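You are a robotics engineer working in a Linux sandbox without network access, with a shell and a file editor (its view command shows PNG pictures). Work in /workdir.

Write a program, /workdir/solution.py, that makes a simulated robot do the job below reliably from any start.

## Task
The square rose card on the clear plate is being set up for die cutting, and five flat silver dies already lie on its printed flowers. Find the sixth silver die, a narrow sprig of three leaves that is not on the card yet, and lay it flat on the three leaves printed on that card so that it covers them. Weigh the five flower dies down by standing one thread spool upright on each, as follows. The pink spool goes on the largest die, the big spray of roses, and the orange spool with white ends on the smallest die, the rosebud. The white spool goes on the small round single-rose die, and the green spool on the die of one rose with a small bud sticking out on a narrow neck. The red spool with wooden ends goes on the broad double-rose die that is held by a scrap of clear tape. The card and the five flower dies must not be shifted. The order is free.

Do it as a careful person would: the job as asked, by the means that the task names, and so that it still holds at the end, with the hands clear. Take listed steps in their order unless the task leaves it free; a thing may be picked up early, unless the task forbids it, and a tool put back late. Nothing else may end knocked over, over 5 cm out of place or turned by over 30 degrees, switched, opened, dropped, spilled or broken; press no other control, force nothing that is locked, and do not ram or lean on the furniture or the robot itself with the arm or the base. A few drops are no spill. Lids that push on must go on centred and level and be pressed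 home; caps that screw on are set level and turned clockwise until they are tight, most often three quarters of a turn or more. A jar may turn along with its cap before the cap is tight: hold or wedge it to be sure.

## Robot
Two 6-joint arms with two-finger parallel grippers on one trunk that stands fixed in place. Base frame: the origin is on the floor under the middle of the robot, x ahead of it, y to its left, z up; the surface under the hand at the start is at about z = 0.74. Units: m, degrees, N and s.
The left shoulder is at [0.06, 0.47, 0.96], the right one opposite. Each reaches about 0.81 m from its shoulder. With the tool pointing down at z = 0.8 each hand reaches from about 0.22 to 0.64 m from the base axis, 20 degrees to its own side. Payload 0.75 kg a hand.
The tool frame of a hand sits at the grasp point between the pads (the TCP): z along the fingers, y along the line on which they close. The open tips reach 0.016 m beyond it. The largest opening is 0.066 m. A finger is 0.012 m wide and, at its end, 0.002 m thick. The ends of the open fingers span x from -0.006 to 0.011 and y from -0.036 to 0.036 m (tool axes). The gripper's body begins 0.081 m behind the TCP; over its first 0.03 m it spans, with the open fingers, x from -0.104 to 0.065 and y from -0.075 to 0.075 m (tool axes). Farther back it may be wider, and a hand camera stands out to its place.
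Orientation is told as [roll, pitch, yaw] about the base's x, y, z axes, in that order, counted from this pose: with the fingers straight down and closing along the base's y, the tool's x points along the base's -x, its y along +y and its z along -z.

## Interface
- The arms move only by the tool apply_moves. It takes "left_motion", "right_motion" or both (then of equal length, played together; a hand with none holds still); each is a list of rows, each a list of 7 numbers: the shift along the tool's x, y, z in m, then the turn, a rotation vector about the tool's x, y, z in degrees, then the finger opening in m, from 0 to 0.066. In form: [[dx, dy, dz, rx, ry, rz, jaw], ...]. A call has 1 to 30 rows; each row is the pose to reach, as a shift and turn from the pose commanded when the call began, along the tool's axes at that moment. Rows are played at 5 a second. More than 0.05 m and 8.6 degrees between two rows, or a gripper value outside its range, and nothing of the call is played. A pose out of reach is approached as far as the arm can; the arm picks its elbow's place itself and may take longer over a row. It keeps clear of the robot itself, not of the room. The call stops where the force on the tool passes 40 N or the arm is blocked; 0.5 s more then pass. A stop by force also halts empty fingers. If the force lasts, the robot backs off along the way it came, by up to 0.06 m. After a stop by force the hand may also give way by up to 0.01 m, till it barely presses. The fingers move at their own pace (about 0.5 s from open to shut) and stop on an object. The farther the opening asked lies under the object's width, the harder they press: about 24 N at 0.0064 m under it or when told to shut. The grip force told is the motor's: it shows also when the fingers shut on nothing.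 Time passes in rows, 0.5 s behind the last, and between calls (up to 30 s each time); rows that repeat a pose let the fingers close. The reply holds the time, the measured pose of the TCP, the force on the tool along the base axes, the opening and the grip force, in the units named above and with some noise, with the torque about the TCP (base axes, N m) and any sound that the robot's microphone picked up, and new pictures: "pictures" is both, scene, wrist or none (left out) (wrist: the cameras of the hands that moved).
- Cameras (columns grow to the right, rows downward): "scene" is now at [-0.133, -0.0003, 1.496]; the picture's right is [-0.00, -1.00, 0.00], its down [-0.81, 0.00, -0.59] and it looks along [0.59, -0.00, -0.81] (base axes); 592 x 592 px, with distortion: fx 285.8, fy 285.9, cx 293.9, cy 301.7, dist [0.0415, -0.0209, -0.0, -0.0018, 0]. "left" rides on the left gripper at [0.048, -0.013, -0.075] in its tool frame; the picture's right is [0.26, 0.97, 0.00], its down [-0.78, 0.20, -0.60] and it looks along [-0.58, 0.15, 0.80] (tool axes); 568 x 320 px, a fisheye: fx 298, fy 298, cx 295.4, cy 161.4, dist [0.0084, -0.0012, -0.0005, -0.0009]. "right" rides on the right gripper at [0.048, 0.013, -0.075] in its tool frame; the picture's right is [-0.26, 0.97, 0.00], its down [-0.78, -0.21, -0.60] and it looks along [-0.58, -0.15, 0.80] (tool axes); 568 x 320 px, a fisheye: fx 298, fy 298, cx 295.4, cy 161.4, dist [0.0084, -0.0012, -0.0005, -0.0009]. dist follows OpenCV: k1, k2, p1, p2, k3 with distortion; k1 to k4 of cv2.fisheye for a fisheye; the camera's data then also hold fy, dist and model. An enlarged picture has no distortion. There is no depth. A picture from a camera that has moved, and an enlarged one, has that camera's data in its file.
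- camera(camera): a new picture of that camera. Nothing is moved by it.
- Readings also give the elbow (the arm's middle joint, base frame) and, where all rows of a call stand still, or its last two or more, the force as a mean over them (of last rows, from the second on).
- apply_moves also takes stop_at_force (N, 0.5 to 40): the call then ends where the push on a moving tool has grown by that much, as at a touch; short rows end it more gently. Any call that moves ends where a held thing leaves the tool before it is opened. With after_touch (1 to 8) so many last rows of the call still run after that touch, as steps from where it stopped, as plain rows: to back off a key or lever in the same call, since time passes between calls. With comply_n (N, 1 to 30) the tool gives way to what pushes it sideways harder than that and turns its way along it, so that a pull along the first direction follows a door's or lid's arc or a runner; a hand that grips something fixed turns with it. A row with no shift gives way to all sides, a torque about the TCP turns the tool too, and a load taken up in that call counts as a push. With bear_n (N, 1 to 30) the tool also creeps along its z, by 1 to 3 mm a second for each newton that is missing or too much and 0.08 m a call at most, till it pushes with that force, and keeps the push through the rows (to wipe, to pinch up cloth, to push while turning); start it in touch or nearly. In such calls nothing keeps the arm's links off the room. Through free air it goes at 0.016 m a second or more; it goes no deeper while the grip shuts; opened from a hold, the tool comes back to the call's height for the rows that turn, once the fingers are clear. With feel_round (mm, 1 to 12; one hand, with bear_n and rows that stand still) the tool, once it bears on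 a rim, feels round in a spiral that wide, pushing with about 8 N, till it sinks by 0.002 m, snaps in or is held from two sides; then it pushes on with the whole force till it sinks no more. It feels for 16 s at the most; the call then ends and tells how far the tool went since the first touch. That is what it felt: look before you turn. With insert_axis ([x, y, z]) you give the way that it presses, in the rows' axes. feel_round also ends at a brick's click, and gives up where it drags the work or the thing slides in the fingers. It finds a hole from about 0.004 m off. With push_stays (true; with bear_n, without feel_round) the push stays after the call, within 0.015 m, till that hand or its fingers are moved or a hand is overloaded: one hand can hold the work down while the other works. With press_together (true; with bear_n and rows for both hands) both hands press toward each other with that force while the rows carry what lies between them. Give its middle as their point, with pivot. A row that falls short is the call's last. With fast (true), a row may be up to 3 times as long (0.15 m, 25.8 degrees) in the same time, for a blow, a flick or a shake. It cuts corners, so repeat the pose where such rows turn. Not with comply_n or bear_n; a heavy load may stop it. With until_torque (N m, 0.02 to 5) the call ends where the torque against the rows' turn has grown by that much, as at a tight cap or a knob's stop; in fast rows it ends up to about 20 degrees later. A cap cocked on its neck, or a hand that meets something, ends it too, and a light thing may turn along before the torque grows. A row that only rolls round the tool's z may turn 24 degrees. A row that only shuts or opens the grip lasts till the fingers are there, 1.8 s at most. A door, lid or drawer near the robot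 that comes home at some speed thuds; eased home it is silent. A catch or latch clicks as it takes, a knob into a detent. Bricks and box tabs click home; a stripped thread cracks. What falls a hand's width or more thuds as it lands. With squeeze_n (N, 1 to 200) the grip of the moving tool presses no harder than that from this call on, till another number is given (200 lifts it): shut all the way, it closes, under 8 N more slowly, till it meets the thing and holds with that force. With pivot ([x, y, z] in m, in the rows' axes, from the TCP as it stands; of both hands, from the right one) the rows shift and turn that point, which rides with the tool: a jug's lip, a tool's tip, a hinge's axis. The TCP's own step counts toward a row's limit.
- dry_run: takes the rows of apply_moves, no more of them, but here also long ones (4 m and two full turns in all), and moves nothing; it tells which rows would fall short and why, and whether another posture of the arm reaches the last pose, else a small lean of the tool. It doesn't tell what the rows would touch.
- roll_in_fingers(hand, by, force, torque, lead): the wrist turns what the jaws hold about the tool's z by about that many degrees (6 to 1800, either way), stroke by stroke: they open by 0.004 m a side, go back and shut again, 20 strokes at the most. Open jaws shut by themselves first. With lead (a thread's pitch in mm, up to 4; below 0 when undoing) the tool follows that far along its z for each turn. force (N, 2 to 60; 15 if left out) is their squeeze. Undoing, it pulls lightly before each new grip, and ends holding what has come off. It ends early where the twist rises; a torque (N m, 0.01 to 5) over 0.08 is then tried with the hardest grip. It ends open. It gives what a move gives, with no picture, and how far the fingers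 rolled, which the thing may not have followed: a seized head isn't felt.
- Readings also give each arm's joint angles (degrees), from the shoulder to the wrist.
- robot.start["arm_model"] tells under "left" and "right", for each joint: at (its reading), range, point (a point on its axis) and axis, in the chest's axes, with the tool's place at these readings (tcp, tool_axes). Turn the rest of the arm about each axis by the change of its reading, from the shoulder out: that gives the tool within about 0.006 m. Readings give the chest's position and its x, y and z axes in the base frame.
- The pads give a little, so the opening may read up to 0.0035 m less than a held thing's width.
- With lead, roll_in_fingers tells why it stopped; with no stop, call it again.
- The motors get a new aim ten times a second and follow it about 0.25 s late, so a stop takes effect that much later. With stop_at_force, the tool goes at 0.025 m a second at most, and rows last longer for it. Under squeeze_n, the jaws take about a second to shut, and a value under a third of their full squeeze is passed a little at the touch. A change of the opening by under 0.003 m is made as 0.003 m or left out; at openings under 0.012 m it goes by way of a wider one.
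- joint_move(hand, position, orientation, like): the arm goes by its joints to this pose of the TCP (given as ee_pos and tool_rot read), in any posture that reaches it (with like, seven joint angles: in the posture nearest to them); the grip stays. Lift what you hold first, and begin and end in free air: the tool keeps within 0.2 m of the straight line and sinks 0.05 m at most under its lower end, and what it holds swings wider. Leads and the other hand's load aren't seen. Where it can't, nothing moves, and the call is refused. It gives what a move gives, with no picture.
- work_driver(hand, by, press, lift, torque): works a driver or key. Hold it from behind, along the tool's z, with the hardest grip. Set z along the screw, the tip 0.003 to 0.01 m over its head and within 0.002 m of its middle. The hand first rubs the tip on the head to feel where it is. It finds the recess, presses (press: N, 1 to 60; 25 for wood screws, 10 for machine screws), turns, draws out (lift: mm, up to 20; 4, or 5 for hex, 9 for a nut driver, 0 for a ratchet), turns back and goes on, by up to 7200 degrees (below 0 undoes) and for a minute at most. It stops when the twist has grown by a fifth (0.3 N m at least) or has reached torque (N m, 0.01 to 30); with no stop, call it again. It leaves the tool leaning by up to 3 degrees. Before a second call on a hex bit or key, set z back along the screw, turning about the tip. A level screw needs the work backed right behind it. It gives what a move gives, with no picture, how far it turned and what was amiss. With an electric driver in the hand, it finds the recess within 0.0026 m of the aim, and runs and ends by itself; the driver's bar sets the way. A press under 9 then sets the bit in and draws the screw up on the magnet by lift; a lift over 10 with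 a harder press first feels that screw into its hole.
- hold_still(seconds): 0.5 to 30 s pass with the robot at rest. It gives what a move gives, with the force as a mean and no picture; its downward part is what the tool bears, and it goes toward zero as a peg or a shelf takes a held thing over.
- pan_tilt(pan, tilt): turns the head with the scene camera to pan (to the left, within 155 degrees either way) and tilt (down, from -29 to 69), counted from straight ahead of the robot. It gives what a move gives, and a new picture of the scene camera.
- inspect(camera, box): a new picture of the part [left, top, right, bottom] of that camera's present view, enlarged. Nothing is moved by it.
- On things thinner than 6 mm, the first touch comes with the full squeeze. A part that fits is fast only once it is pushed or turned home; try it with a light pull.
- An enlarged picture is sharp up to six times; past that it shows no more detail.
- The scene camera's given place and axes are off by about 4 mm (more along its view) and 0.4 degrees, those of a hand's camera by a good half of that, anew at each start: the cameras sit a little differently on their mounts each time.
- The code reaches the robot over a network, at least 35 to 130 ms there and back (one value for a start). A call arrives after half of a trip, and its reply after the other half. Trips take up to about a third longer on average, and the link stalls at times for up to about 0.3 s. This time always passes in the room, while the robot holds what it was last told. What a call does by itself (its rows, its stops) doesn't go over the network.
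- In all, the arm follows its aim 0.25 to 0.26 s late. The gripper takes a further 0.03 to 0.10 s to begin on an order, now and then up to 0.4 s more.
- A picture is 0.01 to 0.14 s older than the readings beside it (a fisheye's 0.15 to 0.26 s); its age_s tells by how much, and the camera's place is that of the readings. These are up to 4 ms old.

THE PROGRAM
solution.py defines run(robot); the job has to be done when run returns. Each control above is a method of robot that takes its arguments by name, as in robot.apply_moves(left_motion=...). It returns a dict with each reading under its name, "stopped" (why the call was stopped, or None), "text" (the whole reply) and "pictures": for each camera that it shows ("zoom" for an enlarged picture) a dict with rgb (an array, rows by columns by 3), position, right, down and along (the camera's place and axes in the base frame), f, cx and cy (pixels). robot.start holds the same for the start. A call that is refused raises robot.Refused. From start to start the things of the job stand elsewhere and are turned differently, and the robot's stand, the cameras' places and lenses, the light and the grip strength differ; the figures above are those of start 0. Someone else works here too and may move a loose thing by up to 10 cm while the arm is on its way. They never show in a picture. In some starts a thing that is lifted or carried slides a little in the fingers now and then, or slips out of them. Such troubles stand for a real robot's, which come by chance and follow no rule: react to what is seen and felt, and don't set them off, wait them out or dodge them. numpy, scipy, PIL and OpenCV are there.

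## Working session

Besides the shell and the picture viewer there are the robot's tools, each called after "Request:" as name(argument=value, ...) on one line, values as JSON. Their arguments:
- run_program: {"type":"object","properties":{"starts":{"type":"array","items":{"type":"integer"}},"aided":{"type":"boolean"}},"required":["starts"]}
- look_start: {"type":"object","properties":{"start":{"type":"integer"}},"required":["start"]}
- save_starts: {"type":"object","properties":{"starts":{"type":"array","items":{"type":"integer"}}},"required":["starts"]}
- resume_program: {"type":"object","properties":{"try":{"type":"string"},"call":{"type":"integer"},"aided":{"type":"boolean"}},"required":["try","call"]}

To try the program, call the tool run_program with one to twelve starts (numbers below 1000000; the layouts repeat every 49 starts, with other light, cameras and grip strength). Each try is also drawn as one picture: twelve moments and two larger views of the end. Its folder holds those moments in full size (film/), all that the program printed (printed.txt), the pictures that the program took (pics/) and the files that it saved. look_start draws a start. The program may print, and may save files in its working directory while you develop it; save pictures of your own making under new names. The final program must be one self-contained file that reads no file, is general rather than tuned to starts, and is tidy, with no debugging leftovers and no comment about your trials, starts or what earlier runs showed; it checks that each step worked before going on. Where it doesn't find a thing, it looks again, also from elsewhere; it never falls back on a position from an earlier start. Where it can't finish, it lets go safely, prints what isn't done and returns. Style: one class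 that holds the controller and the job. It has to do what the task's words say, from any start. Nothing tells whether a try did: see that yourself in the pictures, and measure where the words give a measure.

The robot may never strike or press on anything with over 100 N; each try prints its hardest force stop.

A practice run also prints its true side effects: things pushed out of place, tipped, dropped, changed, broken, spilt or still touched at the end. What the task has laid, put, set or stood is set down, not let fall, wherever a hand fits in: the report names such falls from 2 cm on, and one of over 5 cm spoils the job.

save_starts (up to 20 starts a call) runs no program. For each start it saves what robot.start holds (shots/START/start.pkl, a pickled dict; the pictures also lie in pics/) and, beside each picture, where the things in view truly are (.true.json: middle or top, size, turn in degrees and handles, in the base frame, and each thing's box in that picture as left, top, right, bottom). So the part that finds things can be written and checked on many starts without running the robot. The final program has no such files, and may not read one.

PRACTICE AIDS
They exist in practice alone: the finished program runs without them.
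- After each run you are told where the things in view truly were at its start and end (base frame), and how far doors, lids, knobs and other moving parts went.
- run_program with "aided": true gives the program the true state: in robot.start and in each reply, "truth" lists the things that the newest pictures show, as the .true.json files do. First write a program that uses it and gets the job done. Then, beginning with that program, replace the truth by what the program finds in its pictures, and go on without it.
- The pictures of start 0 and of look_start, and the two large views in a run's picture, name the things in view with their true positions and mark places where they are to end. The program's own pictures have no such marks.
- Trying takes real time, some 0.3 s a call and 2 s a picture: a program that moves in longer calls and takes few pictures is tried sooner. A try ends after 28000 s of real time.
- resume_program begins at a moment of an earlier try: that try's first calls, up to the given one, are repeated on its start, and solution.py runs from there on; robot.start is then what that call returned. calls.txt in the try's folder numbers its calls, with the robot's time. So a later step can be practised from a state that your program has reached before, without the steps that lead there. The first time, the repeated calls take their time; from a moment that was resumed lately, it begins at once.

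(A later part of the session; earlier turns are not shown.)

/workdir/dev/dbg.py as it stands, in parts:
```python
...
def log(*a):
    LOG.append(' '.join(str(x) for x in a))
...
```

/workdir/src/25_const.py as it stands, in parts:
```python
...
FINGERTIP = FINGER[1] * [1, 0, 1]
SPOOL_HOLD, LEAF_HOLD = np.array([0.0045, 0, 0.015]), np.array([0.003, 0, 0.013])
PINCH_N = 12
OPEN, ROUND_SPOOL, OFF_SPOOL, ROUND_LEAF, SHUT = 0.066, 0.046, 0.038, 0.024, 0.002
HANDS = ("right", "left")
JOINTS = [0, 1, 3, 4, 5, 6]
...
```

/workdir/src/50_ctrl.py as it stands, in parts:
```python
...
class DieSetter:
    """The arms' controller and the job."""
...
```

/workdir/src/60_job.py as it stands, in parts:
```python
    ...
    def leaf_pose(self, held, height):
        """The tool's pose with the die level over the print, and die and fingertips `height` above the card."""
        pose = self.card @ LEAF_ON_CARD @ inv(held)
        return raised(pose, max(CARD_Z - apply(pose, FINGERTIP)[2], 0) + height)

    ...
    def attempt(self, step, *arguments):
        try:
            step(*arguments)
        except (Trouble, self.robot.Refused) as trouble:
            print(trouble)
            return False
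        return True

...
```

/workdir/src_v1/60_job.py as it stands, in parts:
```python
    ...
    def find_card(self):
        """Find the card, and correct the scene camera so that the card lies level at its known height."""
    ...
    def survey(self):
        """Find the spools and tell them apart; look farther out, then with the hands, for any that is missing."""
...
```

```bash
cd /workdir && cat src/60_job.py
```

```text
    # ------------------------------------------------------------ holding

    def shut_on(self, hand, pose, force):
        """Grip the thing that lies at `pose`; gives that pose in the tool frame."""
        self.arms[hand].taken_at = self.tool(hand)
        self.grip(hand, 0, rows=6, squeeze_n=force)
        return inv(self.tool(hand)) @ pose

    def see_held(self, hand, held, model, middle=(0, 0, 0)):
        """Where the thing in the fingers now lies in the tool frame; it may have slid."""
        if self.opening(hand) < 0.006:
            raise Trouble(f"the {hand} hand does not hold its load")
        tool = self.tool(hand)
        view = self.hand_view(hand, apply(tool @ held, middle), 230)
        stayed, slid = (fit(view, tool @ held, model, cov) for cov in (spread(0.0013, 0.03), spread(0.004, 0.12)))
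        found = slid if slid.count > 1.1 * stayed.count + 3 else stayed
        if found.share < 0.45:
            raise Trouble(f"the {hand} camera does not see the load")
        return inv(tool) @ found.pose

    def carry(self, hand, goal, load):
        """Carry a load (its points in the tool frame) to a pose, low round the obstacles if there is a way."""
        start, points = self.tool(hand), np.vstack([hand_points(self.opening(hand)), load])
        for way in free_ways(start, goal, points, self.obstacles(), rises=(0.045, 0.1)):
            if max(self.strain(hand, pose) for pose in along([start, *way], 0.03)) < IMPOSSIBLE:
                return self.move(hand, *way, speed=0.1)
        raise Trouble("there is no free way to carry the load")

    def best_heading(self, hand, path, held, opening, obstacles):
        """The cost and heading of the best way to come down with the frame `held` level and take it along a path."""
        points, choices = hand_points(opening), [(IMPOSSIBLE, 0)]
        for heading in self.outward(hand, path[0]) + rad(np.arange(-120, 121, 10)):
            way = [flat(point, heading) @ inv(held) for point in path]
            way = [overhead(way[0]), *way] + [overhead(way[-1])] * (len(way) > 1)
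            cost = max(self.strain(hand, pose) for pose in way)
            if cost < min(choices)[0]:
                room = clearance(along(way, 0.02), points, obstacles)
                choices.append((cost + (IMPOSSIBLE if room < 0.002 else (0.012 / room) ** 2), heading))
        return min(choices)

    def lower(self, hand, pose, held, across, upright):
        """Bring the tool's point `held` over its place in `pose`, then straight down."""
        self.settle(hand, raised(pose, 0.004), across, 0.003, held)
        self.move(hand, pose, speed=0.01)
        self.settle(hand, pose, 1.3 * across, upright, held)

    def release(self, hand, opening):
        arm = self.arms[hand]
        arm.taken_at, arm.opening = None, float(opening)
        self.play(hand, [arm.command] * 4)

    def put_back(self, hand):
        """Set down what the hand still holds where it was taken."""
        place = self.arms[hand].taken_at
        if place is not None:
            self.grip(hand, 0)
            if self.opening(hand) > 0.006:
                self.travel(hand, raised(place, 0.015))
                self.move(hand, raised(place, 0.002), speed=0.02)
                self.release(hand, self.opening(hand) + 0.014)
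            self.arms[hand].taken_at = None

    # ------------------------------------------------------------ the leaf die

    def find_leaf(self):
        """The leaf die's pose, on the jar's lid or wherever it has fallen."""
        for view, middle, reach in self.looks(LID_Z):
            hide(view, apply(self.card, np.c_[CARD_BORDER, np.zeros(4)]))
            score, lid = match(view, middle, reach, LID_MODEL)[0]
            if score > 0.6:
                self.jar = lid[:3, 3]
            found = leaf_in(view, middle, reach, (LID_Z, TABLE_Z), 2)
            if found.count > LEAF_SEEN:
                if on_lid(found.pose):
                    self.jar = found.pose[:3, 3]
                return level(found.pose)
        raise Trouble("the leaf die is not to be seen")

    def see_leaf(self, hand, leaf, shift=0.002, spin=0.03):
        view = self.hand_view(hand, leaf[:3, 3])
        found = fit(view, leaf, LEAF_MODEL, spread([shift, shift, 0.6 * shift], [0.004, 0.004, spin]))
        if found.share < 0.45 or found.count < 35:
            raise Trouble("the leaf die is not where it was seen")
        return level(found.pose), view

    def easiest(self, hand, spot, leans):
        """An easy pose with the fingertips at `spot` and heading along its x; early leans (degrees) are preferred."""
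        poses = [hand_pose(spot[:3, 3], yaw_of(spot), rad(lean), FINGERTIP) for lean in leans]
        costs = [max(self.strain(hand, pose), self.strain(hand, overhead(pose))) for pose in poses]
        if min(costs) >= IMPOSSIBLE:
            raise Trouble(f"the {hand} arm cannot reach {np.round(spot[:3, 3], 3)}")
        return poses[np.argmin(costs + 0.12 * np.arange(len(costs)))]

    def see_overhang(self, hand, leaf, shift, spin):
        """The leaf die's pose from above, and the lid's middle in the die's frame."""
        self.arms[hand].opening = OPEN
        self.travel(hand, backed(self.easiest(hand, leaf @ frame([-0.02, 0, 0]), (10, 20, 0, 30)), 0.055))
        leaf, view = self.see_leaf(hand, leaf, shift, spin)
        _, lid = match(view, leaf[:3, 3], 0.02, LID_MODEL)[0]
        lid = fit(view, lid, LID_MODEL, spread([0.002, 0.002, 0.0002], 0.002))
        if lid.share < 0.4:
            raise Trouble("the lid under the leaf die is not to be seen")
        self.jar = lid.pose[:3, 3]
        return leaf, apply(inv(leaf), self.jar)

    def push_leaf(self, hand, leaf, lid):
        """Slide the die back over the lid's edge, by its far tip, till the fingers are almost at the lid."""
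        pusher = inv(leaf) @ self.easiest(hand, raised(leaf @ frame(LEAF_TIP + [0.006, 0, 0]), -0.0025), (8, 15, 0, 22, 30))
        self.move(hand, raised(leaf @ pusher, 0.02))
        self.grip(hand, SHUT, rows=5)
        leaf, _ = self.see_leaf(hand, leaf)
        self.move(hand, leaf @ pusher, speed=0.03)
        leaf, _ = self.see_leaf(hand, leaf, 0.001)
        self.settle(hand, leaf @ pusher, 0.001, 0.001)
        rim = lid[0] + LID_RADIUS
        self.move(hand, leaf @ frame([rim - LEAF_TIP[0], 0, 0.0005]) @ pusher, speed=0.012)
        for _ in range(4):
            tip, back = apply(inv(leaf) @ self.tool(hand), FINGER[[1, 0]])
            spare = tip[0] - tip[2] * (back[0] - tip[0]) / (back[2] - tip[2]) - rim - 0.0008
            if spare > 0.0005:
                self.play(hand, [frame(-0.8 * spare * leaf[:3, 0]) @ self.arms[hand].command] * 2)
        self.move(hand, raised(frame(0.005 * leaf[:3, 0]) @ self.tool(hand), 0.002), raised(leaf @ pusher, 0.03), speed=0.04)
        return leaf @ frame([rim + 0.002 - LEAF_TIP[0], 0, 0])

    def off_lid(self, hand, leaf):
        """Make the die's near leaf overhang the lid; gives the die's pose."""
        leaf, lid = self.see_overhang(hand, leaf, 0.005, 0.06)
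        for _ in range(3):
            if lid[0] < 0.0075:
                leaf, lid = self.see_overhang(hand, self.push_leaf(hand, leaf, lid), 0.003, 0.1)
        if lid[0] < 0.006:
            raise Trouble("the leaf die does not overhang the lid enough")
        return leaf

    def find_edge(self, x):
        """The y of the table's right edge at this x: the step from the dark floor up to the light top."""
        middle, ticks = np.array([x, self.card[1, 3] - 0.33, TABLE_Z]), np.arange(-0.1, 0.1, 0.001)
        grid, colours, usable = from_above(self.scene_view(middle, 0.3), middle, ticks[60:140], ticks)
        steps = np.gradient(gaussian_filter1d(np.median(colours.mean(2), 1), 3)) * usable.all(1)
        if steps.max() < 0.008:
            raise Trouble("the table's edge is not to be seen")
        return grid[steps.argmax(), 0, 1]

    def see_fallen(self, hand, leaf):
        """Find the die anew from above, near where it should lie."""
        self.arms[hand].opening = OPEN
        spot = flat(leaf[:3, 3], self.outward(hand, leaf[:3, 3]))
        self.travel(hand, overhead(self.easiest(hand, spot @ frame([-0.025, 0, 0]), (5, 15, -5, 25))))
        found = leaf_in(self.hand_view(hand, leaf[:3, 3], 260), leaf[:3, 3], 0.04, [TABLE_Z + 0.001])
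        if found.count < LEAF_SEEN:
            raise Trouble("the fallen leaf die is not where it was seen")
        return level(found.pose)

    def stroke_plan(self, hand, paths, leans):
        """The cost and the tool's poses of the easiest way to draw the shut fingertips along one of the paths."""
        plans = []
        for path in paths:
            for lean in rad(leans):
                held = inv(hand_pose([0, 0, 0], 0, lean, FINGERTIP))
                cost, heading = self.best_heading(hand, path, held, SHUT, self.obstacles())
                plans.append((cost, [flat(point, heading) @ inv(held) for point in path]))
        return min(plans, key=lambda plan: plan[0])

    def stroke(self, hand, leaf, poses):
        """Draw the shut fingertips through poses on or beside the die, pressed lightly down."""
        self.arms[hand].opening = SHUT
        self.travel(hand, backed(poses[0], 0.02))
        shift = frame(self.see_leaf(hand, leaf)[0][:3, 3] - leaf[:3, 3])
        first, *rest = (raised(shift @ pose, -0.002) for pose in poses)
        self.move(hand, raised(first, 0.007), speed=0.04)
        self.settle(hand, raised(first, 0.007), 0.0012, 0.003, FINGERTIP)
        self.move(hand, first, speed=0.01)
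        self.move(hand, *rest, speed=0.03)
        self.move(hand, backed(self.tool(hand), 0.02), speed=0.04)

    def drag_leaf(self, hand, leaf, goal, edge):
        """Press on one of the die's leaves and draw it toward the goal; gives where it should then lie."""
        goal = frame([*goal[:2], leaf[2, 3]], leaf[:3, :3])
        ways = (way for way in free_ways(leaf, goal, leaf_points(), self.obstacles())
                if len(way) == 1 or way[0][1, 3] > edge + 0.04)
        for way in islice(ways, 6):
            shift = way[0][:3, 3] - leaf[:3, 3]
            shift *= min(1, 0.08 / norm(shift))
            spots = apply(level(leaf), LEAF_MIDDLES) + [0, 0, DIE_THICK * face_up(leaf)]
            paths = [[spot, spot + shift] for spot in spots if min(spot[1], spot[1] + shift[1]) > edge + 0.015]
            cost, poses = self.stroke_plan(hand, paths, (4, 14, 24, 34))
            if cost < IMPOSSIBLE:
                self.stroke(hand, leaf, poses)
                return frame(shift) @ leaf
        raise Trouble("there is no room to slide the fallen leaf die")

    def spin_leaf(self, hand, leaf, spin, place):
        """Sweep one end of the die round the other, so that its middle stays near `place`."""
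        side, choices = np.sign(spin), []
        for end in (-1, 1):
            pivot = flat(apply(leaf, [-0.024 * end, 0, 0]) - [0, 0, DIE_THICK * (not face_up(leaf))], yaw_of(leaf))
            arc = [pivot @ flat([0, 0, 0], angle) @ inv(pivot) for angle in np.linspace(0, spin + side * rad(8), 5)]
            path = [apply(swing @ pivot, [0.048 * end, -0.016 * end * side, 0]) for swing in arc]
            choices.append((norm((arc[-1] @ leaf)[:2, 3] - place), path, arc[-1] @ leaf))
        _, path, after = min(choices, key=lambda choice: choice[0])
        cost, poses = self.stroke_plan(hand, [path], (4, 10))
        if cost >= IMPOSSIBLE:
            raise Trouble("there is no room to turn the fallen leaf die")
        self.stroke(hand, leaf, poses)
        return after

    def off_table(self, hand, leaf):
        """Slide and turn the fallen die till its near leaf overhangs the table's edge; gives its pose."""
        x = self.jar[0] - 0.125
        edge = self.find_edge(x)
        for _ in range(16):
            leaf = self.see_fallen(hand, leaf)
            spin = wrap(rad(85) - yaw_of(leaf @ LEAF_PINCH))
            aligned = abs(spin) < rad(12)
            place = np.array([x, edge + (0.009 if aligned else 0.07)])
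            miss = place - leaf[:2, 3]
            if aligned and abs(miss[0]) < 0.01 and abs(miss[1]) < 0.003:
                return leaf
            if aligned or norm(miss) > 0.02:
                leaf = self.drag_leaf(hand, leaf, place, edge)
            else:
                leaf = self.spin_leaf(hand, leaf, np.clip(spin, -1.1, 1.1), place)
        raise Trouble("the fallen leaf die does not get to the table's edge")

    def pinch_leaf(self, hand, leaf, lean):
        """Pinch the overhanging leaf by its edges and lift the die; gives its pose in the tool frame."""
        def pose(height):
            spot = raised(leaf @ LEAF_PINCH, height)
            return hand_pose(spot[:3, 3], yaw_of(spot), lean, LEAF_HOLD)

        self.arms[hand].opening = ROUND_LEAF
        for height in (0.028, 0.009):
            self.move(hand, pose(height), speed=0.08)
            leaf, _ = self.see_leaf(hand, leaf, 0.0015)
        self.lower(hand, pose(0), LEAF_HOLD, 0.001, 0.0012)
        held = self.shut_on(hand, leaf, PINCH_N)
        self.move(hand, backed(pose(0.007), 0.006), speed=0.03)
        return self.see_held(hand, held, LEAF_MODEL)

    def turn_over(self, hand):
        """Roll the pinched die over, with the fingers level and the hand beyond the table's edge, and lay it down."""
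        start = raised(self.tool(hand), 0.05)
        tip = apply(start, FINGERTIP) + [0, 0.055, 0.015]
        pose = hand_pose(tip, heading_of(start), np.pi / 2, FINGERTIP)
        side = -np.sign(self.solve(hand, pose, self.joints(hand))[5])
        way = [start] + [pose @ flat([0, 0, 0], side * angle) for angle in rad([0, 60, 120, 180])]
        self.move(hand, *way, speed=0.15)
        touch = raised(way[-1], TABLE_Z + 0.05 - way[-1][2, 3])
        self.move(hand, touch, raised(backed(touch, 0.012), -0.011), raised(backed(touch, 0.021), -0.026), speed=0.025)
        self.release(hand, ROUND_LEAF)
        self.move(hand, *way[::-1], speed=0.15)

    def leaf_pose(self, held, height):
        """The tool's pose with the die level over the print, and die and fingertips `height` above the card."""
        pose = self.card @ LEAF_ON_CARD @ inv(held)
        return raised(pose, max(CARD_Z - apply(pose, FINGERTIP)[2], 0) + height)

    def take_leaf(self):
        """Get the die into a hand with its face up; gives that hand and the die's pose in its tool frame."""
        for _ in range(2):
            leaf = self.find_leaf()
            hand = min(HANDS, key=lambda hand: norm(self.jar - self.arms[hand].shoulder))
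            self.calibrate(hand)
            if not on_lid(leaf):
                self.park(hand)
            leaf = self.off_lid(hand, leaf) if on_lid(leaf) else self.off_table(hand, leaf)
            if face_up(leaf):
                lay = self.easiest(hand, self.card @ LEAF_ON_CARD @ LEAF_PINCH, range(22, 40, 2))
                return hand, self.pinch_leaf(hand, leaf, np.arccos(-lay[2, 2]))
            self.pinch_leaf(hand, leaf, rad(35))
            self.turn_over(hand)
        raise Trouble("the leaf die lies face down")

    def lay_leaf(self):
        hand, held = self.take_leaf()
        goal = self.card @ LEAF_ON_CARD
        self.carry(hand, self.leaf_pose(held, 0.025), leaf_points(held))
        for height in (0.008, 0.003):
            held = self.see_held(hand, held, LEAF_MODEL)
            self.fix_on_card(hand, self.card_view(hand, leaf_points(self.tool(hand) @ held)))
            self.move(hand, self.leaf_pose(held, height), speed=5 * height)
        for _ in range(4):
            self.settle(hand, self.leaf_pose(held, 0.003), 0.0008, 0.0015, held[:3, 3])
            held = self.see_held(hand, held, LEAF_MODEL)
            if leaf_miss(self.tool(hand) @ held, goal) < 0.0015:
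                break
        self.release(hand, self.opening(hand) + 0.006)
        self.move(hand, raised(self.tool(hand), 0.02), speed=0.04)
        self.arms[hand].opening = OPEN
        self.move(hand, backed(self.tool(hand), 0.04))
        self.fix_on_card(hand, self.card_view(hand))
        found = fit(self.hand_view(hand, goal[:3, 3]), goal, LEAF_MODEL, spread([0.003, 0.003, 0.0003], [0.003, 0.003, 0.06]))
        self.leaf_laid = found.share > 0.45 and leaf_miss(found.pose, goal) < 0.005

    # ------------------------------------------------------------ the spools

    def goal_of(self, name):
        return apply(self.card, [*centroid(FLOWER_DIES[SPOOLS[name][0]]), DIE_THICK])

    def stands(self, name):
        return name in self.spools and norm(self.spools[name] - self.goal_of(name)) < 0.005

    def way_down(self, hand, goal):
        return [goal + self.slope(hand, goal, CARD_Z + 0.019 - goal[2]), goal]

    def plan(self, foot, goal, obstacles):
        """The easiest way for one hand to take a spool from `foot` to `goal`."""
        plans = []
        for hand in HANDS:
            for lean in rad(np.arange(6, 39, 4)):
                held = spool_hold(lean)
                take, heading = self.best_heading(hand, [foot], held, ROUND_SPOOL, obstacles)
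                leave, _ = self.best_heading(hand, self.way_down(hand, goal), held, OFF_SPOOL, obstacles)
                cost = take + leave + ((lean - rad(16)) / rad(12)) ** 2
                plans.append(SimpleNamespace(cost=cost, hand=hand, held=held, heading=heading, goal=goal))
        return min(plans, key=lambda plan: plan.cost)

    def route(self, name):
        """A plan straight to the spool's die or, where that is awkward, to a free place on the way."""
        foot, goal, obstacles = self.spools[name], self.goal_of(name), self.obstacles(name)
        best = self.plan(foot, goal, obstacles)
        least = best.cost
        for y in np.arange(-0.16, 0.161, 0.02) if least > RELAY_COST + 3 else ():
            stop = np.array([*apply(self.card, [RELAY_X, y, 0])[:2], TABLE_Z])
            if all(norm(stop[:2] - post[:2]) > 0.045 for post in obstacles):
                first = self.plan(foot, stop, obstacles)
                cost = first.cost + self.plan(stop, goal, obstacles).cost + RELAY_COST
                if cost < least:
                    best, least = first, cost
        if least >= IMPOSSIBLE:
            raise Trouble(f"no hand can take the {name} spool to its die")
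        return best

    def see_spool(self, hand, name, shift):
        found = fit(self.hand_view(hand), flat(self.spools[name]), spool_model, spread(shift, 0.012))
        if found.share < 0.5 or found.count < 45:
            raise Trouble(f"the {name} spool is not where it was seen")
        self.spools[name] = found.pose[:3, 3]

    def take_spool(self, name, plan):
        """Grip the spool and lift it a little; gives its pose in the tool frame."""
        hand = plan.hand

        def grasp():
            return flat(self.spools[name], plan.heading) @ inv(plan.held)

        self.arms[hand].opening = OPEN
        self.travel(hand, backed(grasp(), 0.085))
        self.see_spool(hand, name, 0.005)
        self.arms[hand].opening = ROUND_SPOOL
        self.move(hand, backed(grasp(), 0.038), speed=0.08)
        self.see_spool(hand, name, 0.002)
        self.move(hand, grasp(), speed=0.06)
        self.see_spool(hand, name, 0.002)
        self.settle(hand, grasp(), 0.0015, 0.0025, SPOOL_HOLD)
        foot = self.spools.pop(name)
        held = self.shut_on(hand, flat(foot, plan.heading), 20)
        self.move(hand, raised(self.tool(hand), CARD_Z + 0.014 - self.floor(foot)), speed=0.05)
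        return self.see_held(hand, held, spool_model, SPOOL_MIDDLE)

    def stand_spool(self, name):
        if name not in self.spools:
            raise Trouble(f"the {name} spool is not to be seen")
        plan = self.route(name)
        hand, goal = plan.hand, plan.goal
        self.calibrate(hand)
        held = self.take_spool(name, plan)
        cost, heading = self.best_heading(hand, self.way_down(hand, goal), held, OFF_SPOOL, self.obstacles())
        if cost >= IMPOSSIBLE:
            raise Trouble(f"the {hand} hand cannot stand the spool upright as it lies in the fingers")
        self.carry(hand, flat(self.way_down(hand, goal)[0], heading) @ inv(held), spool_points(held))
        for _ in range(3):
            held = self.see_held(hand, held, spool_model, SPOOL_MIDDLE)
            self.fix_on_card(hand, self.card_view(hand, spool_points(self.tool(hand) @ held)))
            self.move(hand, flat(goal + self.slope(hand, goal, 0.011), heading) @ inv(held), speed=0.03)
            held = self.see_held(hand, held, spool_model, SPOOL_MIDDLE)
            if self.ease_in(hand, flat(goal + [0, 0, 0.0017], heading) @ inv(held), held[:3, 3]) < 0.004:
                break
            self.move(hand, raised(self.tool(hand), 0.016), speed=0.04)
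        else:
            raise Trouble(f"the {name} spool does not come down on its place")
        self.release(hand, OFF_SPOOL)
        self.spools[name] = goal
        self.move(hand, backed(self.tool(hand), 0.05), speed=0.06)
        self.see_spool(hand, name, 0.002)

    # ------------------------------------------------------------ the job

    def attempt(self, step, *arguments):
        try:
            step(*arguments)
        except (Trouble, self.robot.Refused) as trouble:
            print(trouble)
            return False
        return True

    def undone(self):
        return [LEAF] * (not self.leaf_laid) + [name for name in SPOOLS if not self.stands(name)]

    def run(self):
        tries = dict.fromkeys([LEAF, *SPOOLS], TRIES)
        ready = any(self.attempt(self.find_card) for _ in range(3))
        while ready:
            self.attempt(self.survey)
            name = next((name for name in self.undone() if tries[name]), None)
            if name is None:
                break
            tries[name] -= 1
            if not (self.attempt(self.lay_leaf) if name == LEAF else self.attempt(self.stand_spool, name)):
                for hand in HANDS:
                    self.attempt(self.put_back, hand)
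        for name in self.undone():
            print("Not done:", "the leaf die is not on its print" if name == LEAF
                  else f"the {name} spool does not stand on the {SPOOLS[name][0]} die")


def run(robot):
    DieSetter(robot).run()
```

```bash
cd /workdir && cat dev/dbg.py dev/fin.py dev/x5.py dev/x7.py dev/show.py dev/sum.py && cat src/20_shapes.py | cut -c1-150 && ls runs | tail -20
```

```text
import pickle, time, functools
np.set_printoptions(precision=1, suppress=True, linewidth=170)
_fit, _run = fit, run
SHOTS, LOG, JOB = [], [], []
def log(*a):
    LOG.append(' '.join(str(x) for x in a))
def fit(view, guess, model, cov):
    r = _fit(view, guess, model, cov)
    name = {id(CARD_MODEL): 'card', id(LEAF_MODEL): 'leaf', id(LID_MODEL): 'lid', id(spool_model): 'spool'}.get(id(model), 'other')
    O = inv(view.camera) @ r.pose
    SHOTS.append(dict(name=name, pic=view.picture, camera=view.camera.copy(), guess=guess, cov=cov, pose=r.pose, free=view.free, uv=pixels(view.picture, apply(O, model(O)[0])), share=r.share, scene=view.camera[2, 3] > 1.3))
    if not (name == 'spool' and view.camera[2, 3] > 1.3) and r.share > 0.4 or view.camera[2, 3] < 1.3:
        log('   #%d %s %.2f n%d d' % (len(SHOTS) - 1, name, r.share, r.count), r.twist[:3] * 1000, np.degrees(r.twist[3:]), 'at', r.pose[:3, 3] * 1000, 'yaw %.1f tilt %.1f' % (np.degrees(yaw_of(r.pose)), np.degrees(np.arccos(min(r.pose[2, 2], 1)))))
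    return r
def true_of(reply, name):
    return [t for t in reply.get('truth', []) if t['name'].startswith(name)]
TRUTH = {}
def truth_news(reply):
    for t in reply.get('truth') or []:
        if 'centre' in t and any(k in t['name'] for k in ('die', 'spool', 'card', 'bead jar lid')):
            v = (*t['centre'], t.get('yaw'), t.get('tilt')); old = TRUTH.setdefault(t['name'], [])
            if v not in old:
                if len(old) >= (5 if 'spool' in t['name'] else 1): log('      TRUE', t['name'], v)
                old.append(v)
class Spy:
    def __init__(s, r):
        s.r = r; s.start = dict(r.start); s.n = 0; s.Refused = r.Refused
        if r.start['t'] > 0:
            s.start['pictures'] = {c: r.camera(camera=c)['pictures'][c] for c in ('scene', 'left', 'right')}
    def __getattr__(s, k):
        def call(**kw):
            s.n += 1; r = getattr(s.r, k)(**kw); truth_news(r)
            if r.get('stopped'): log('   STOPPED', s.n, r['stopped'])
            for line in str(r.get('text', '')).splitlines():
                if 'sound' in line or 'heard' in line: log('   SOUND', s.n, line)
            return r
        return call
def traced(name):
    f = getattr(DieSetter, name)
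    @functools.wraps(f)
    def g(self, *a, **k):
        r = f(self, *a, **k); tag = '%s c%d t%.0f' % (name, self.robot.n, self.readings['t'])
        if name in ('move', 'settle'):
            G = a[-1] if name == 'move' else a[1]; T = self.tool(a[0]); log(' ', tag, a[0][0], 'to', G[:3, 3] * 1000, 'miss', gap(G, T)[:3] * 1000, 'h%.0f l%.0f' % (np.degrees(heading_of(G)), np.degrees(np.arccos(-G[2, 2]))))
        elif name == 'ease_in': log(' ', tag, 'miss', gap(a[1] @ frame(a[2]), self.tool(a[0]) @ frame(a[2]))[:3] * 1000, 'elbow %.0f' % np.degrees(self.joints(a[0])[2]))
        elif name in ('grip', 'release'): log(' ', tag, a, self.opening(a[0]))
        elif name == 'survey': log(tag, ' '.join('%s(%.0f,%.0f)' % (k[0], *v[:2] * 1000) for k, v in self.spools.items()))
        elif name == 'route': log(tag, a[0], r.hand, 'cost %.1f' % r.cost, np.degrees([np.arccos(-r.held[2, 2]), r.heading]), r.goal * 1000)
        elif name == 'see_held': log(' ', tag, r[:3, 3] * 1000, r[:3, 2] * 57.3, self.readings[a[0] + '_opening'])
        elif name == 'find_edge': log(tag, a, r)
        elif name == 'see_fallen': log(tag, r[:3, 3] * 1000, 'yaw %.0f' % np.degrees(yaw_of(r)), face_up(r))
        elif name == 'see_overhang': log(' ', tag, r[1] * 1000)
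        return r
    setattr(DieSetter, name, g)
for _n in ('ease_in', 'release', 'move', 'settle', 'grip', 'survey', 'route', 'see_held', 'see_overhang', 'find_edge', 'see_fallen'): traced(_n)
_print = print
def print(*a):
    _print(*a); log('PRINT', *a)
def dump():
    pickle.dump(SHOTS, open('shots.pkl', 'wb')); open('log.txt', 'w').write('\n'.join(LOG) + '\n')
def run(robot):
    try: _run(Spy(robot))
    finally: dump()
import sys,re,glob,numpy as np
# troubles and final errors from the TRUE lines of aided logs
EXP={'rose spray die':(-3,2),'rose and bud die':(-3,-4),'double rose die':(-1,0),'single rose die':(0,1),'rosebud die':(-1,3)}
for d in sys.argv[1:]:
    L=open(d+'/log.txt').read().splitlines(); C=open(d+'/calls.txt').read().splitlines()
    print('==',d,'calls',len(C), C[-1].split()[1],'s', 'overhang',[l.split('[')[1].split()[0] for l in L if 'see_overhang' in l])
    for l in L:
        if any(k in l for k in ('PRINT','STOPPED','SOUND')) or ('TRUE' in l and 'die' in l and 'leaf' not in l) or ('TRUE' in l and ('card' in l or 'lid' in l)): print('  ',l.strip()[:150])
    print('   last leaf',[l.strip()[19:] for l in L if 'TRUE leaf' in l][-1:])

def _run(robot):
    J = DieSetter(robot)
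    J.grip('right', OPEN, squeeze_n=200)
    J.find_card(); J.survey()
    for _ in range(2):
        if J.attempt(J.lay_leaf): break
    log('laid', J.leaf_laid)

def _run(robot):
    global LEAF_HOLD, PINCH_N
    J = DieSetter(robot); hand = 'right'
    J.find_card(); J.survey(); leaf = J.find_leaf(); J.calibrate(hand)
    leaf = J.off_lid(hand, leaf); home = flat(J.jar + turn([0, 0, rad(28)]) @ [-0.0092, -0.0015, 0], rad(28))
    for hold, force in (((3, 12), 6), ((3, 12), 12), ((3, 13), 6), ((3, 13), 12), ((5, 13), 6), ((5, 13), 12), ((4, 14), 6), ((4, 14), 12), ((4, 15), 6), ((4, 15), 12)):
        LEAF_HOLD, PINCH_N = np.array([hold[0], 0, hold[1]]) / 1000, force
        try:
            held = J.pinch_leaf(hand, leaf, rad(22))
            P = J.tool(hand) @ held
            log('RESULT', hold, force, 'open %.1f' % (1000 * J.opening(hand)), 'pinch at', apply(held, LEAF_PINCH[:3, 3]) * 1000, 'up', P[:3, 2] * 57.3, 'yaw %.1f' % np.degrees(yaw_of(P) - heading_of(J.tool(hand))))
            J.move(hand, raised(home, 0.006) @ inv(held), speed=0.03)
            J.lower(hand, raised(home, 0.0015) @ inv(held), held[:3, 3], 0.001, 0.0012)
            J.release(hand, ROUND_LEAF); J.move(hand, backed(J.tool(hand), 0.03), speed=0.05)
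        except Trouble as t:
            log('RESULT', hold, force, t); J.release(hand, ROUND_LEAF)
        try: leaf = J.off_lid(hand, home)
        except Trouble as t: log('RESULT lost'); break
import sys,pickle,cv2,numpy as np
sys.path.insert(0,'/workdir/dev')
from mont import mont
def draw(s):
    im=s['pic']['rgb'][...,::-1].copy(); im=(255*(im/255.)**0.8).astype(np.uint8)
    im[s['free']==0,0]=90
    for u in s['uv'][::1 if s['name']!='card' else 2]:
        if np.abs(u).max()<3000: cv2.circle(im,tuple(np.int32(u*16)),8,(0,255,0),-1,cv2.LINE_AA,4)
    return im
if __name__=='__main__':
    S=pickle.load(open(sys.argv[1]+'/shots.pkl','rb')); ims=[]
    for i in sys.argv[4:]:
        im=draw(S[int(i)]); cv2.putText(im,i,(4,20),0,0.7,(0,255,255),2); ims.append(im)
    cv2.imwrite('/workdir/m.png',mont(ims,int(sys.argv[2]),int(sys.argv[3])))
import sys,re,glob
for d in sys.argv[1:]:
    L=open(d+'/log.txt').read().splitlines()
    print('==',d,'calls',len(open(d+'/calls.txt').read().splitlines()))
    for l in L:
        if any(k in l for k in ('PRINT','STOPPED','SOUND')) or ('TRUE' in l and 'die' in l and 'leaf' not in l) or ('TRUE' in l and ('card' in l or 'lid' in l)): print('  ',l.strip()[:170])


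# Outlines in mm: of the flower dies and the print about the card's middle, of the leaf die about its own.
FLOWER_DIES = {
    "rose spray": outline("""
        18.9,12.9 17.7,4.3 13.7,2.3 13.3,0.5 19.3,-0.5 20.7,-2.9 16.1,-7.5 10.5,-8.9 10.5,-10.5
        19.3,-12.1 27.3,-12.5 28.7,-15.1 27.7,-19.1 29.9,-22.7 32.7,-24.1 32.3,-26.5 28.3,-27.3
        23.3,-25.5 19.9,-25.9 15.3,-19.1 10.3,-14.1 4.3,-12.5 -1.7,-7.9 -2.9,-8.5 -3.1,-12.1
        -4.9,-12.7 -7.7,-9.1 -11.3,-8.1 -9.1,-12.1 -7.9,-22.1 -8.9,-27.1 -13.5,-32.9 -17.1,-29.7
        -21.1,-27.7 -23.7,-21.1 -24.3,-12.5 -26.3,-12.9 -27.5,-15.5 -33.7,-17.7 -38.7,-19.9
        -40.1,-16.1 -39.7,-8.1 -36.3,-2.1 -30.1,2.3 -42.7,13.9 -50.7,15.1 -54.3,13.9 -54.7,17.9
        -57.7,21.9 -59.1,32.9 -62.3,30.7 -70.9,29.5 -70.3,39.9 -72.1,48.9 -70.1,56.9 -62.1,61.9
        -67.7,71.3 -66.3,72.3 -58.3,63.9 -56.3,59.9 -55.5,53.9 -48.7,55.1 -42.7,53.9 -36.7,50.9
        -35.7,60.9 -32.3,65.5 -25.7,67.1 -21.1,65.5 -19.9,54.3 -13.9,54.3 -13.7,60.7 -10.7,61.5
        -9.7,54.5 -3.1,51.9 -0.1,48.9 0.1,45.5 -2.1,43.5 -0.1,33.1 6.3,32.3 17.3,19.9"""),
    "double rose": outline("""
        71.7,33.9 69.9,25.9 65.7,22.9 62.7,15.9 56.3,14.3 46.9,16.3 42.9,15.3 37.7,18.7 34.9,29.1
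        33.9,20.9 31.7,19.7 30.3,21.3 29.9,26.3 24.9,25.5 16.9,32.5 15.9,36.3 11.7,40.5 6.9,39.9
        4.7,42.3 4.3,56.9 8.3,62.3 14.9,64.3 17.3,68.3 25.7,69.5 28.3,71.3 31.3,69.9 34.9,71.5
        40.3,68.9 48.3,68.3 52.3,66.3 54.7,61.9 54.9,52.3 60.3,51.5 65.3,47.5 67.7,41.3 70.3,38.9"""),
    "single rose": outline("""
        71.1,-15.3 67.9,-22.5 61.3,-26.7 57.3,-27.1 51.3,-32.5 47.7,-31.3 45.5,-34.3 43.3,-32.5
        43.7,-29.5 40.7,-23.1 38.1,-22.5 34.1,-16.1 32.7,-9.1 36.5,-5.7 38.3,0.9 51.3,7.5 57.3,6.7
        62.3,2.9 68.9,-8.1 67.9,-12.1"""),
    "rose and bud": outline("""
        -12.7,-53.1 -13.7,-58.1 -16.3,-62.1 -16.9,-67.1 -21.7,-70.1 -29.7,-70.7 -34.3,-73.3
        -39.7,-73.1 -42.3,-71.3 -44.3,-73.5 -47.1,-70.7 -50.7,-70.7 -57.1,-66.1 -61.7,-65.1
        -65.3,-57.7 -64.3,-50.1 -60.3,-44.1 -59.7,-39.7 -53.5,-38.9 -53.5,-37.1 -68.7,-36.9
        -73.1,-32.5 -73.7,-21.7 -70.7,-20.1 -69.1,-15.7 -62.3,-13.1 -59.7,-8.9 -51.7,-9.5
        -45.1,-14.1 -43.9,-23.7 -38.3,-24.3 -37.5,-26.5 -39.7,-28.1 -46.3,-28.7 -46.7,-31.3
        -27.1,-29.5 -23.1,-37.1 -19.1,-47.7 -15.1,-48.9"""),
    "rosebud": outline("""
        18.7,-42.1 16.7,-44.5 16.1,-48.1 13.3,-48.9 13.3,-53.1 10.3,-56.7 3.9,-59.1 3.7,-63.1
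        1.3,-64.1 -0.1,-59.1 -6.7,-50.1 -8.5,-43.1 -8.1,-38.1 -2.7,-32.7 5.3,-32.1 12.3,-33.3
        17.3,-37.7"""),
}
PRINTED_LEAVES = [
    outline("""
        70.1,-38.3 67.7,-43.1 65.7,-48.5 61.3,-52.5 55.9,-53.7 49.9,-52.5 51.3,-48.1 53.7,-42.1
        58.5,-37.5 64.3,-36.5"""),
    outline("""
        47.5,-54.7 41.9,-57.7 36.3,-59.9 31.9,-59.9 26.9,-57.1 23.1,-52.3 28.7,-49.1 34.9,-46.7
        39.5,-47.3 43.9,-50.3"""),
    outline("""
        27.3,-58.7 25.3,-64.1 22.5,-69.5 17.9,-73.1 12.9,-74.1 6.9,-72.9 8.3,-68.1 11.3,-62.1
        16.3,-57.7 21.9,-56.7"""),
]
LEAF_DIE = outline("""
    -26.5,-5.0 -24.1,-5.2 -15.9,-2.8 -10.2,2.8 -8.0,-1.3 -0.9,-4.7 7.0,-4.3 10.9,-2.9 18.6,-6.7
    26.8,-6.5 33.5,-3.8 36.4,0.8 28.5,5.4 26.4,5.9 19.4,5.2 13.9,0.9 11.0,0.8 13.8,4.2 12.9,7.1
    9.4,7.1 6.5,2.4 3.4,7.7 2.2,9.1 -5.8,11.5 -12.8,10.6 -12.5,7.4 -13.4,5.8 -18.8,7.9 -24.9,7.7
    -26.7,7.3 -32.6,3.3 -36.7,-0.8""")
026_start7
027_start7
028_start7
029_start7
030_start7
031_start7
032_start6
033_start6
034_start6
035_start15
035_start21
035_start6
036_start10
036_start11
036_start15
036_start21
036_start6
036_start9
037_start15
037_start9
```

View /workdir/start0/pics/000_scene.png

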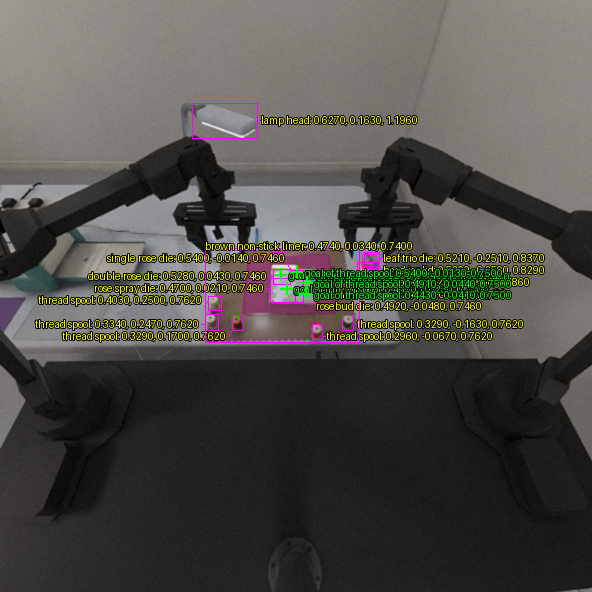

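```bash
cd /workdir && cp -r src src_v3 && python3 - <<'E'
import re
p='src/25_const.py'; s=open(p).read()
s=s.replace("np.array([0.003, 0, 0.013])\nPINCH_N = 12","np.array([0.0035, 0, 0.0125])\nPINCH_N = 7")
s=s.replace("0.024, 0.002\n","0.024, 0.001\n")
open(p,'w').write(s)
p='src/60_job.py'; s=open(p).read()
s=s.replace("for height in (0.008, 0.003):","for height in (0.008, 0.002):").replace("self.leaf_pose(held, 0.003), 0.0008","self.leaf_pose(held, 0.002), 0.0008")
open(p,'w').write(s)
E
cat > dev/x8.py <<'E'

def _run(robot):
    J = DieSetter(robot)
    J.find_card(); J.survey()
    J.attempt(J.lay_leaf)
    log('laid', J.leaf_laid)
    J.robot.camera(camera='scene')
E
./build.sh dev/dbg.py dev/x8.py; grep -n "SHUT" src/*.py | head -20
```

```text
src/25_const.py:34:OPEN, ROUND_SPOOL, OFF_SPOOL, ROUND_LEAF, SHUT = 0.066, 0.046, 0.038, 0.024, 0.001
src/60_job.py:111:        self.grip(hand, SHUT, rows=5)
src/60_job.py:161:                cost, heading = self.best_heading(hand, path, held, SHUT, self.obstacles())
src/60_job.py:167:        self.arms[hand].opening = SHUT
```

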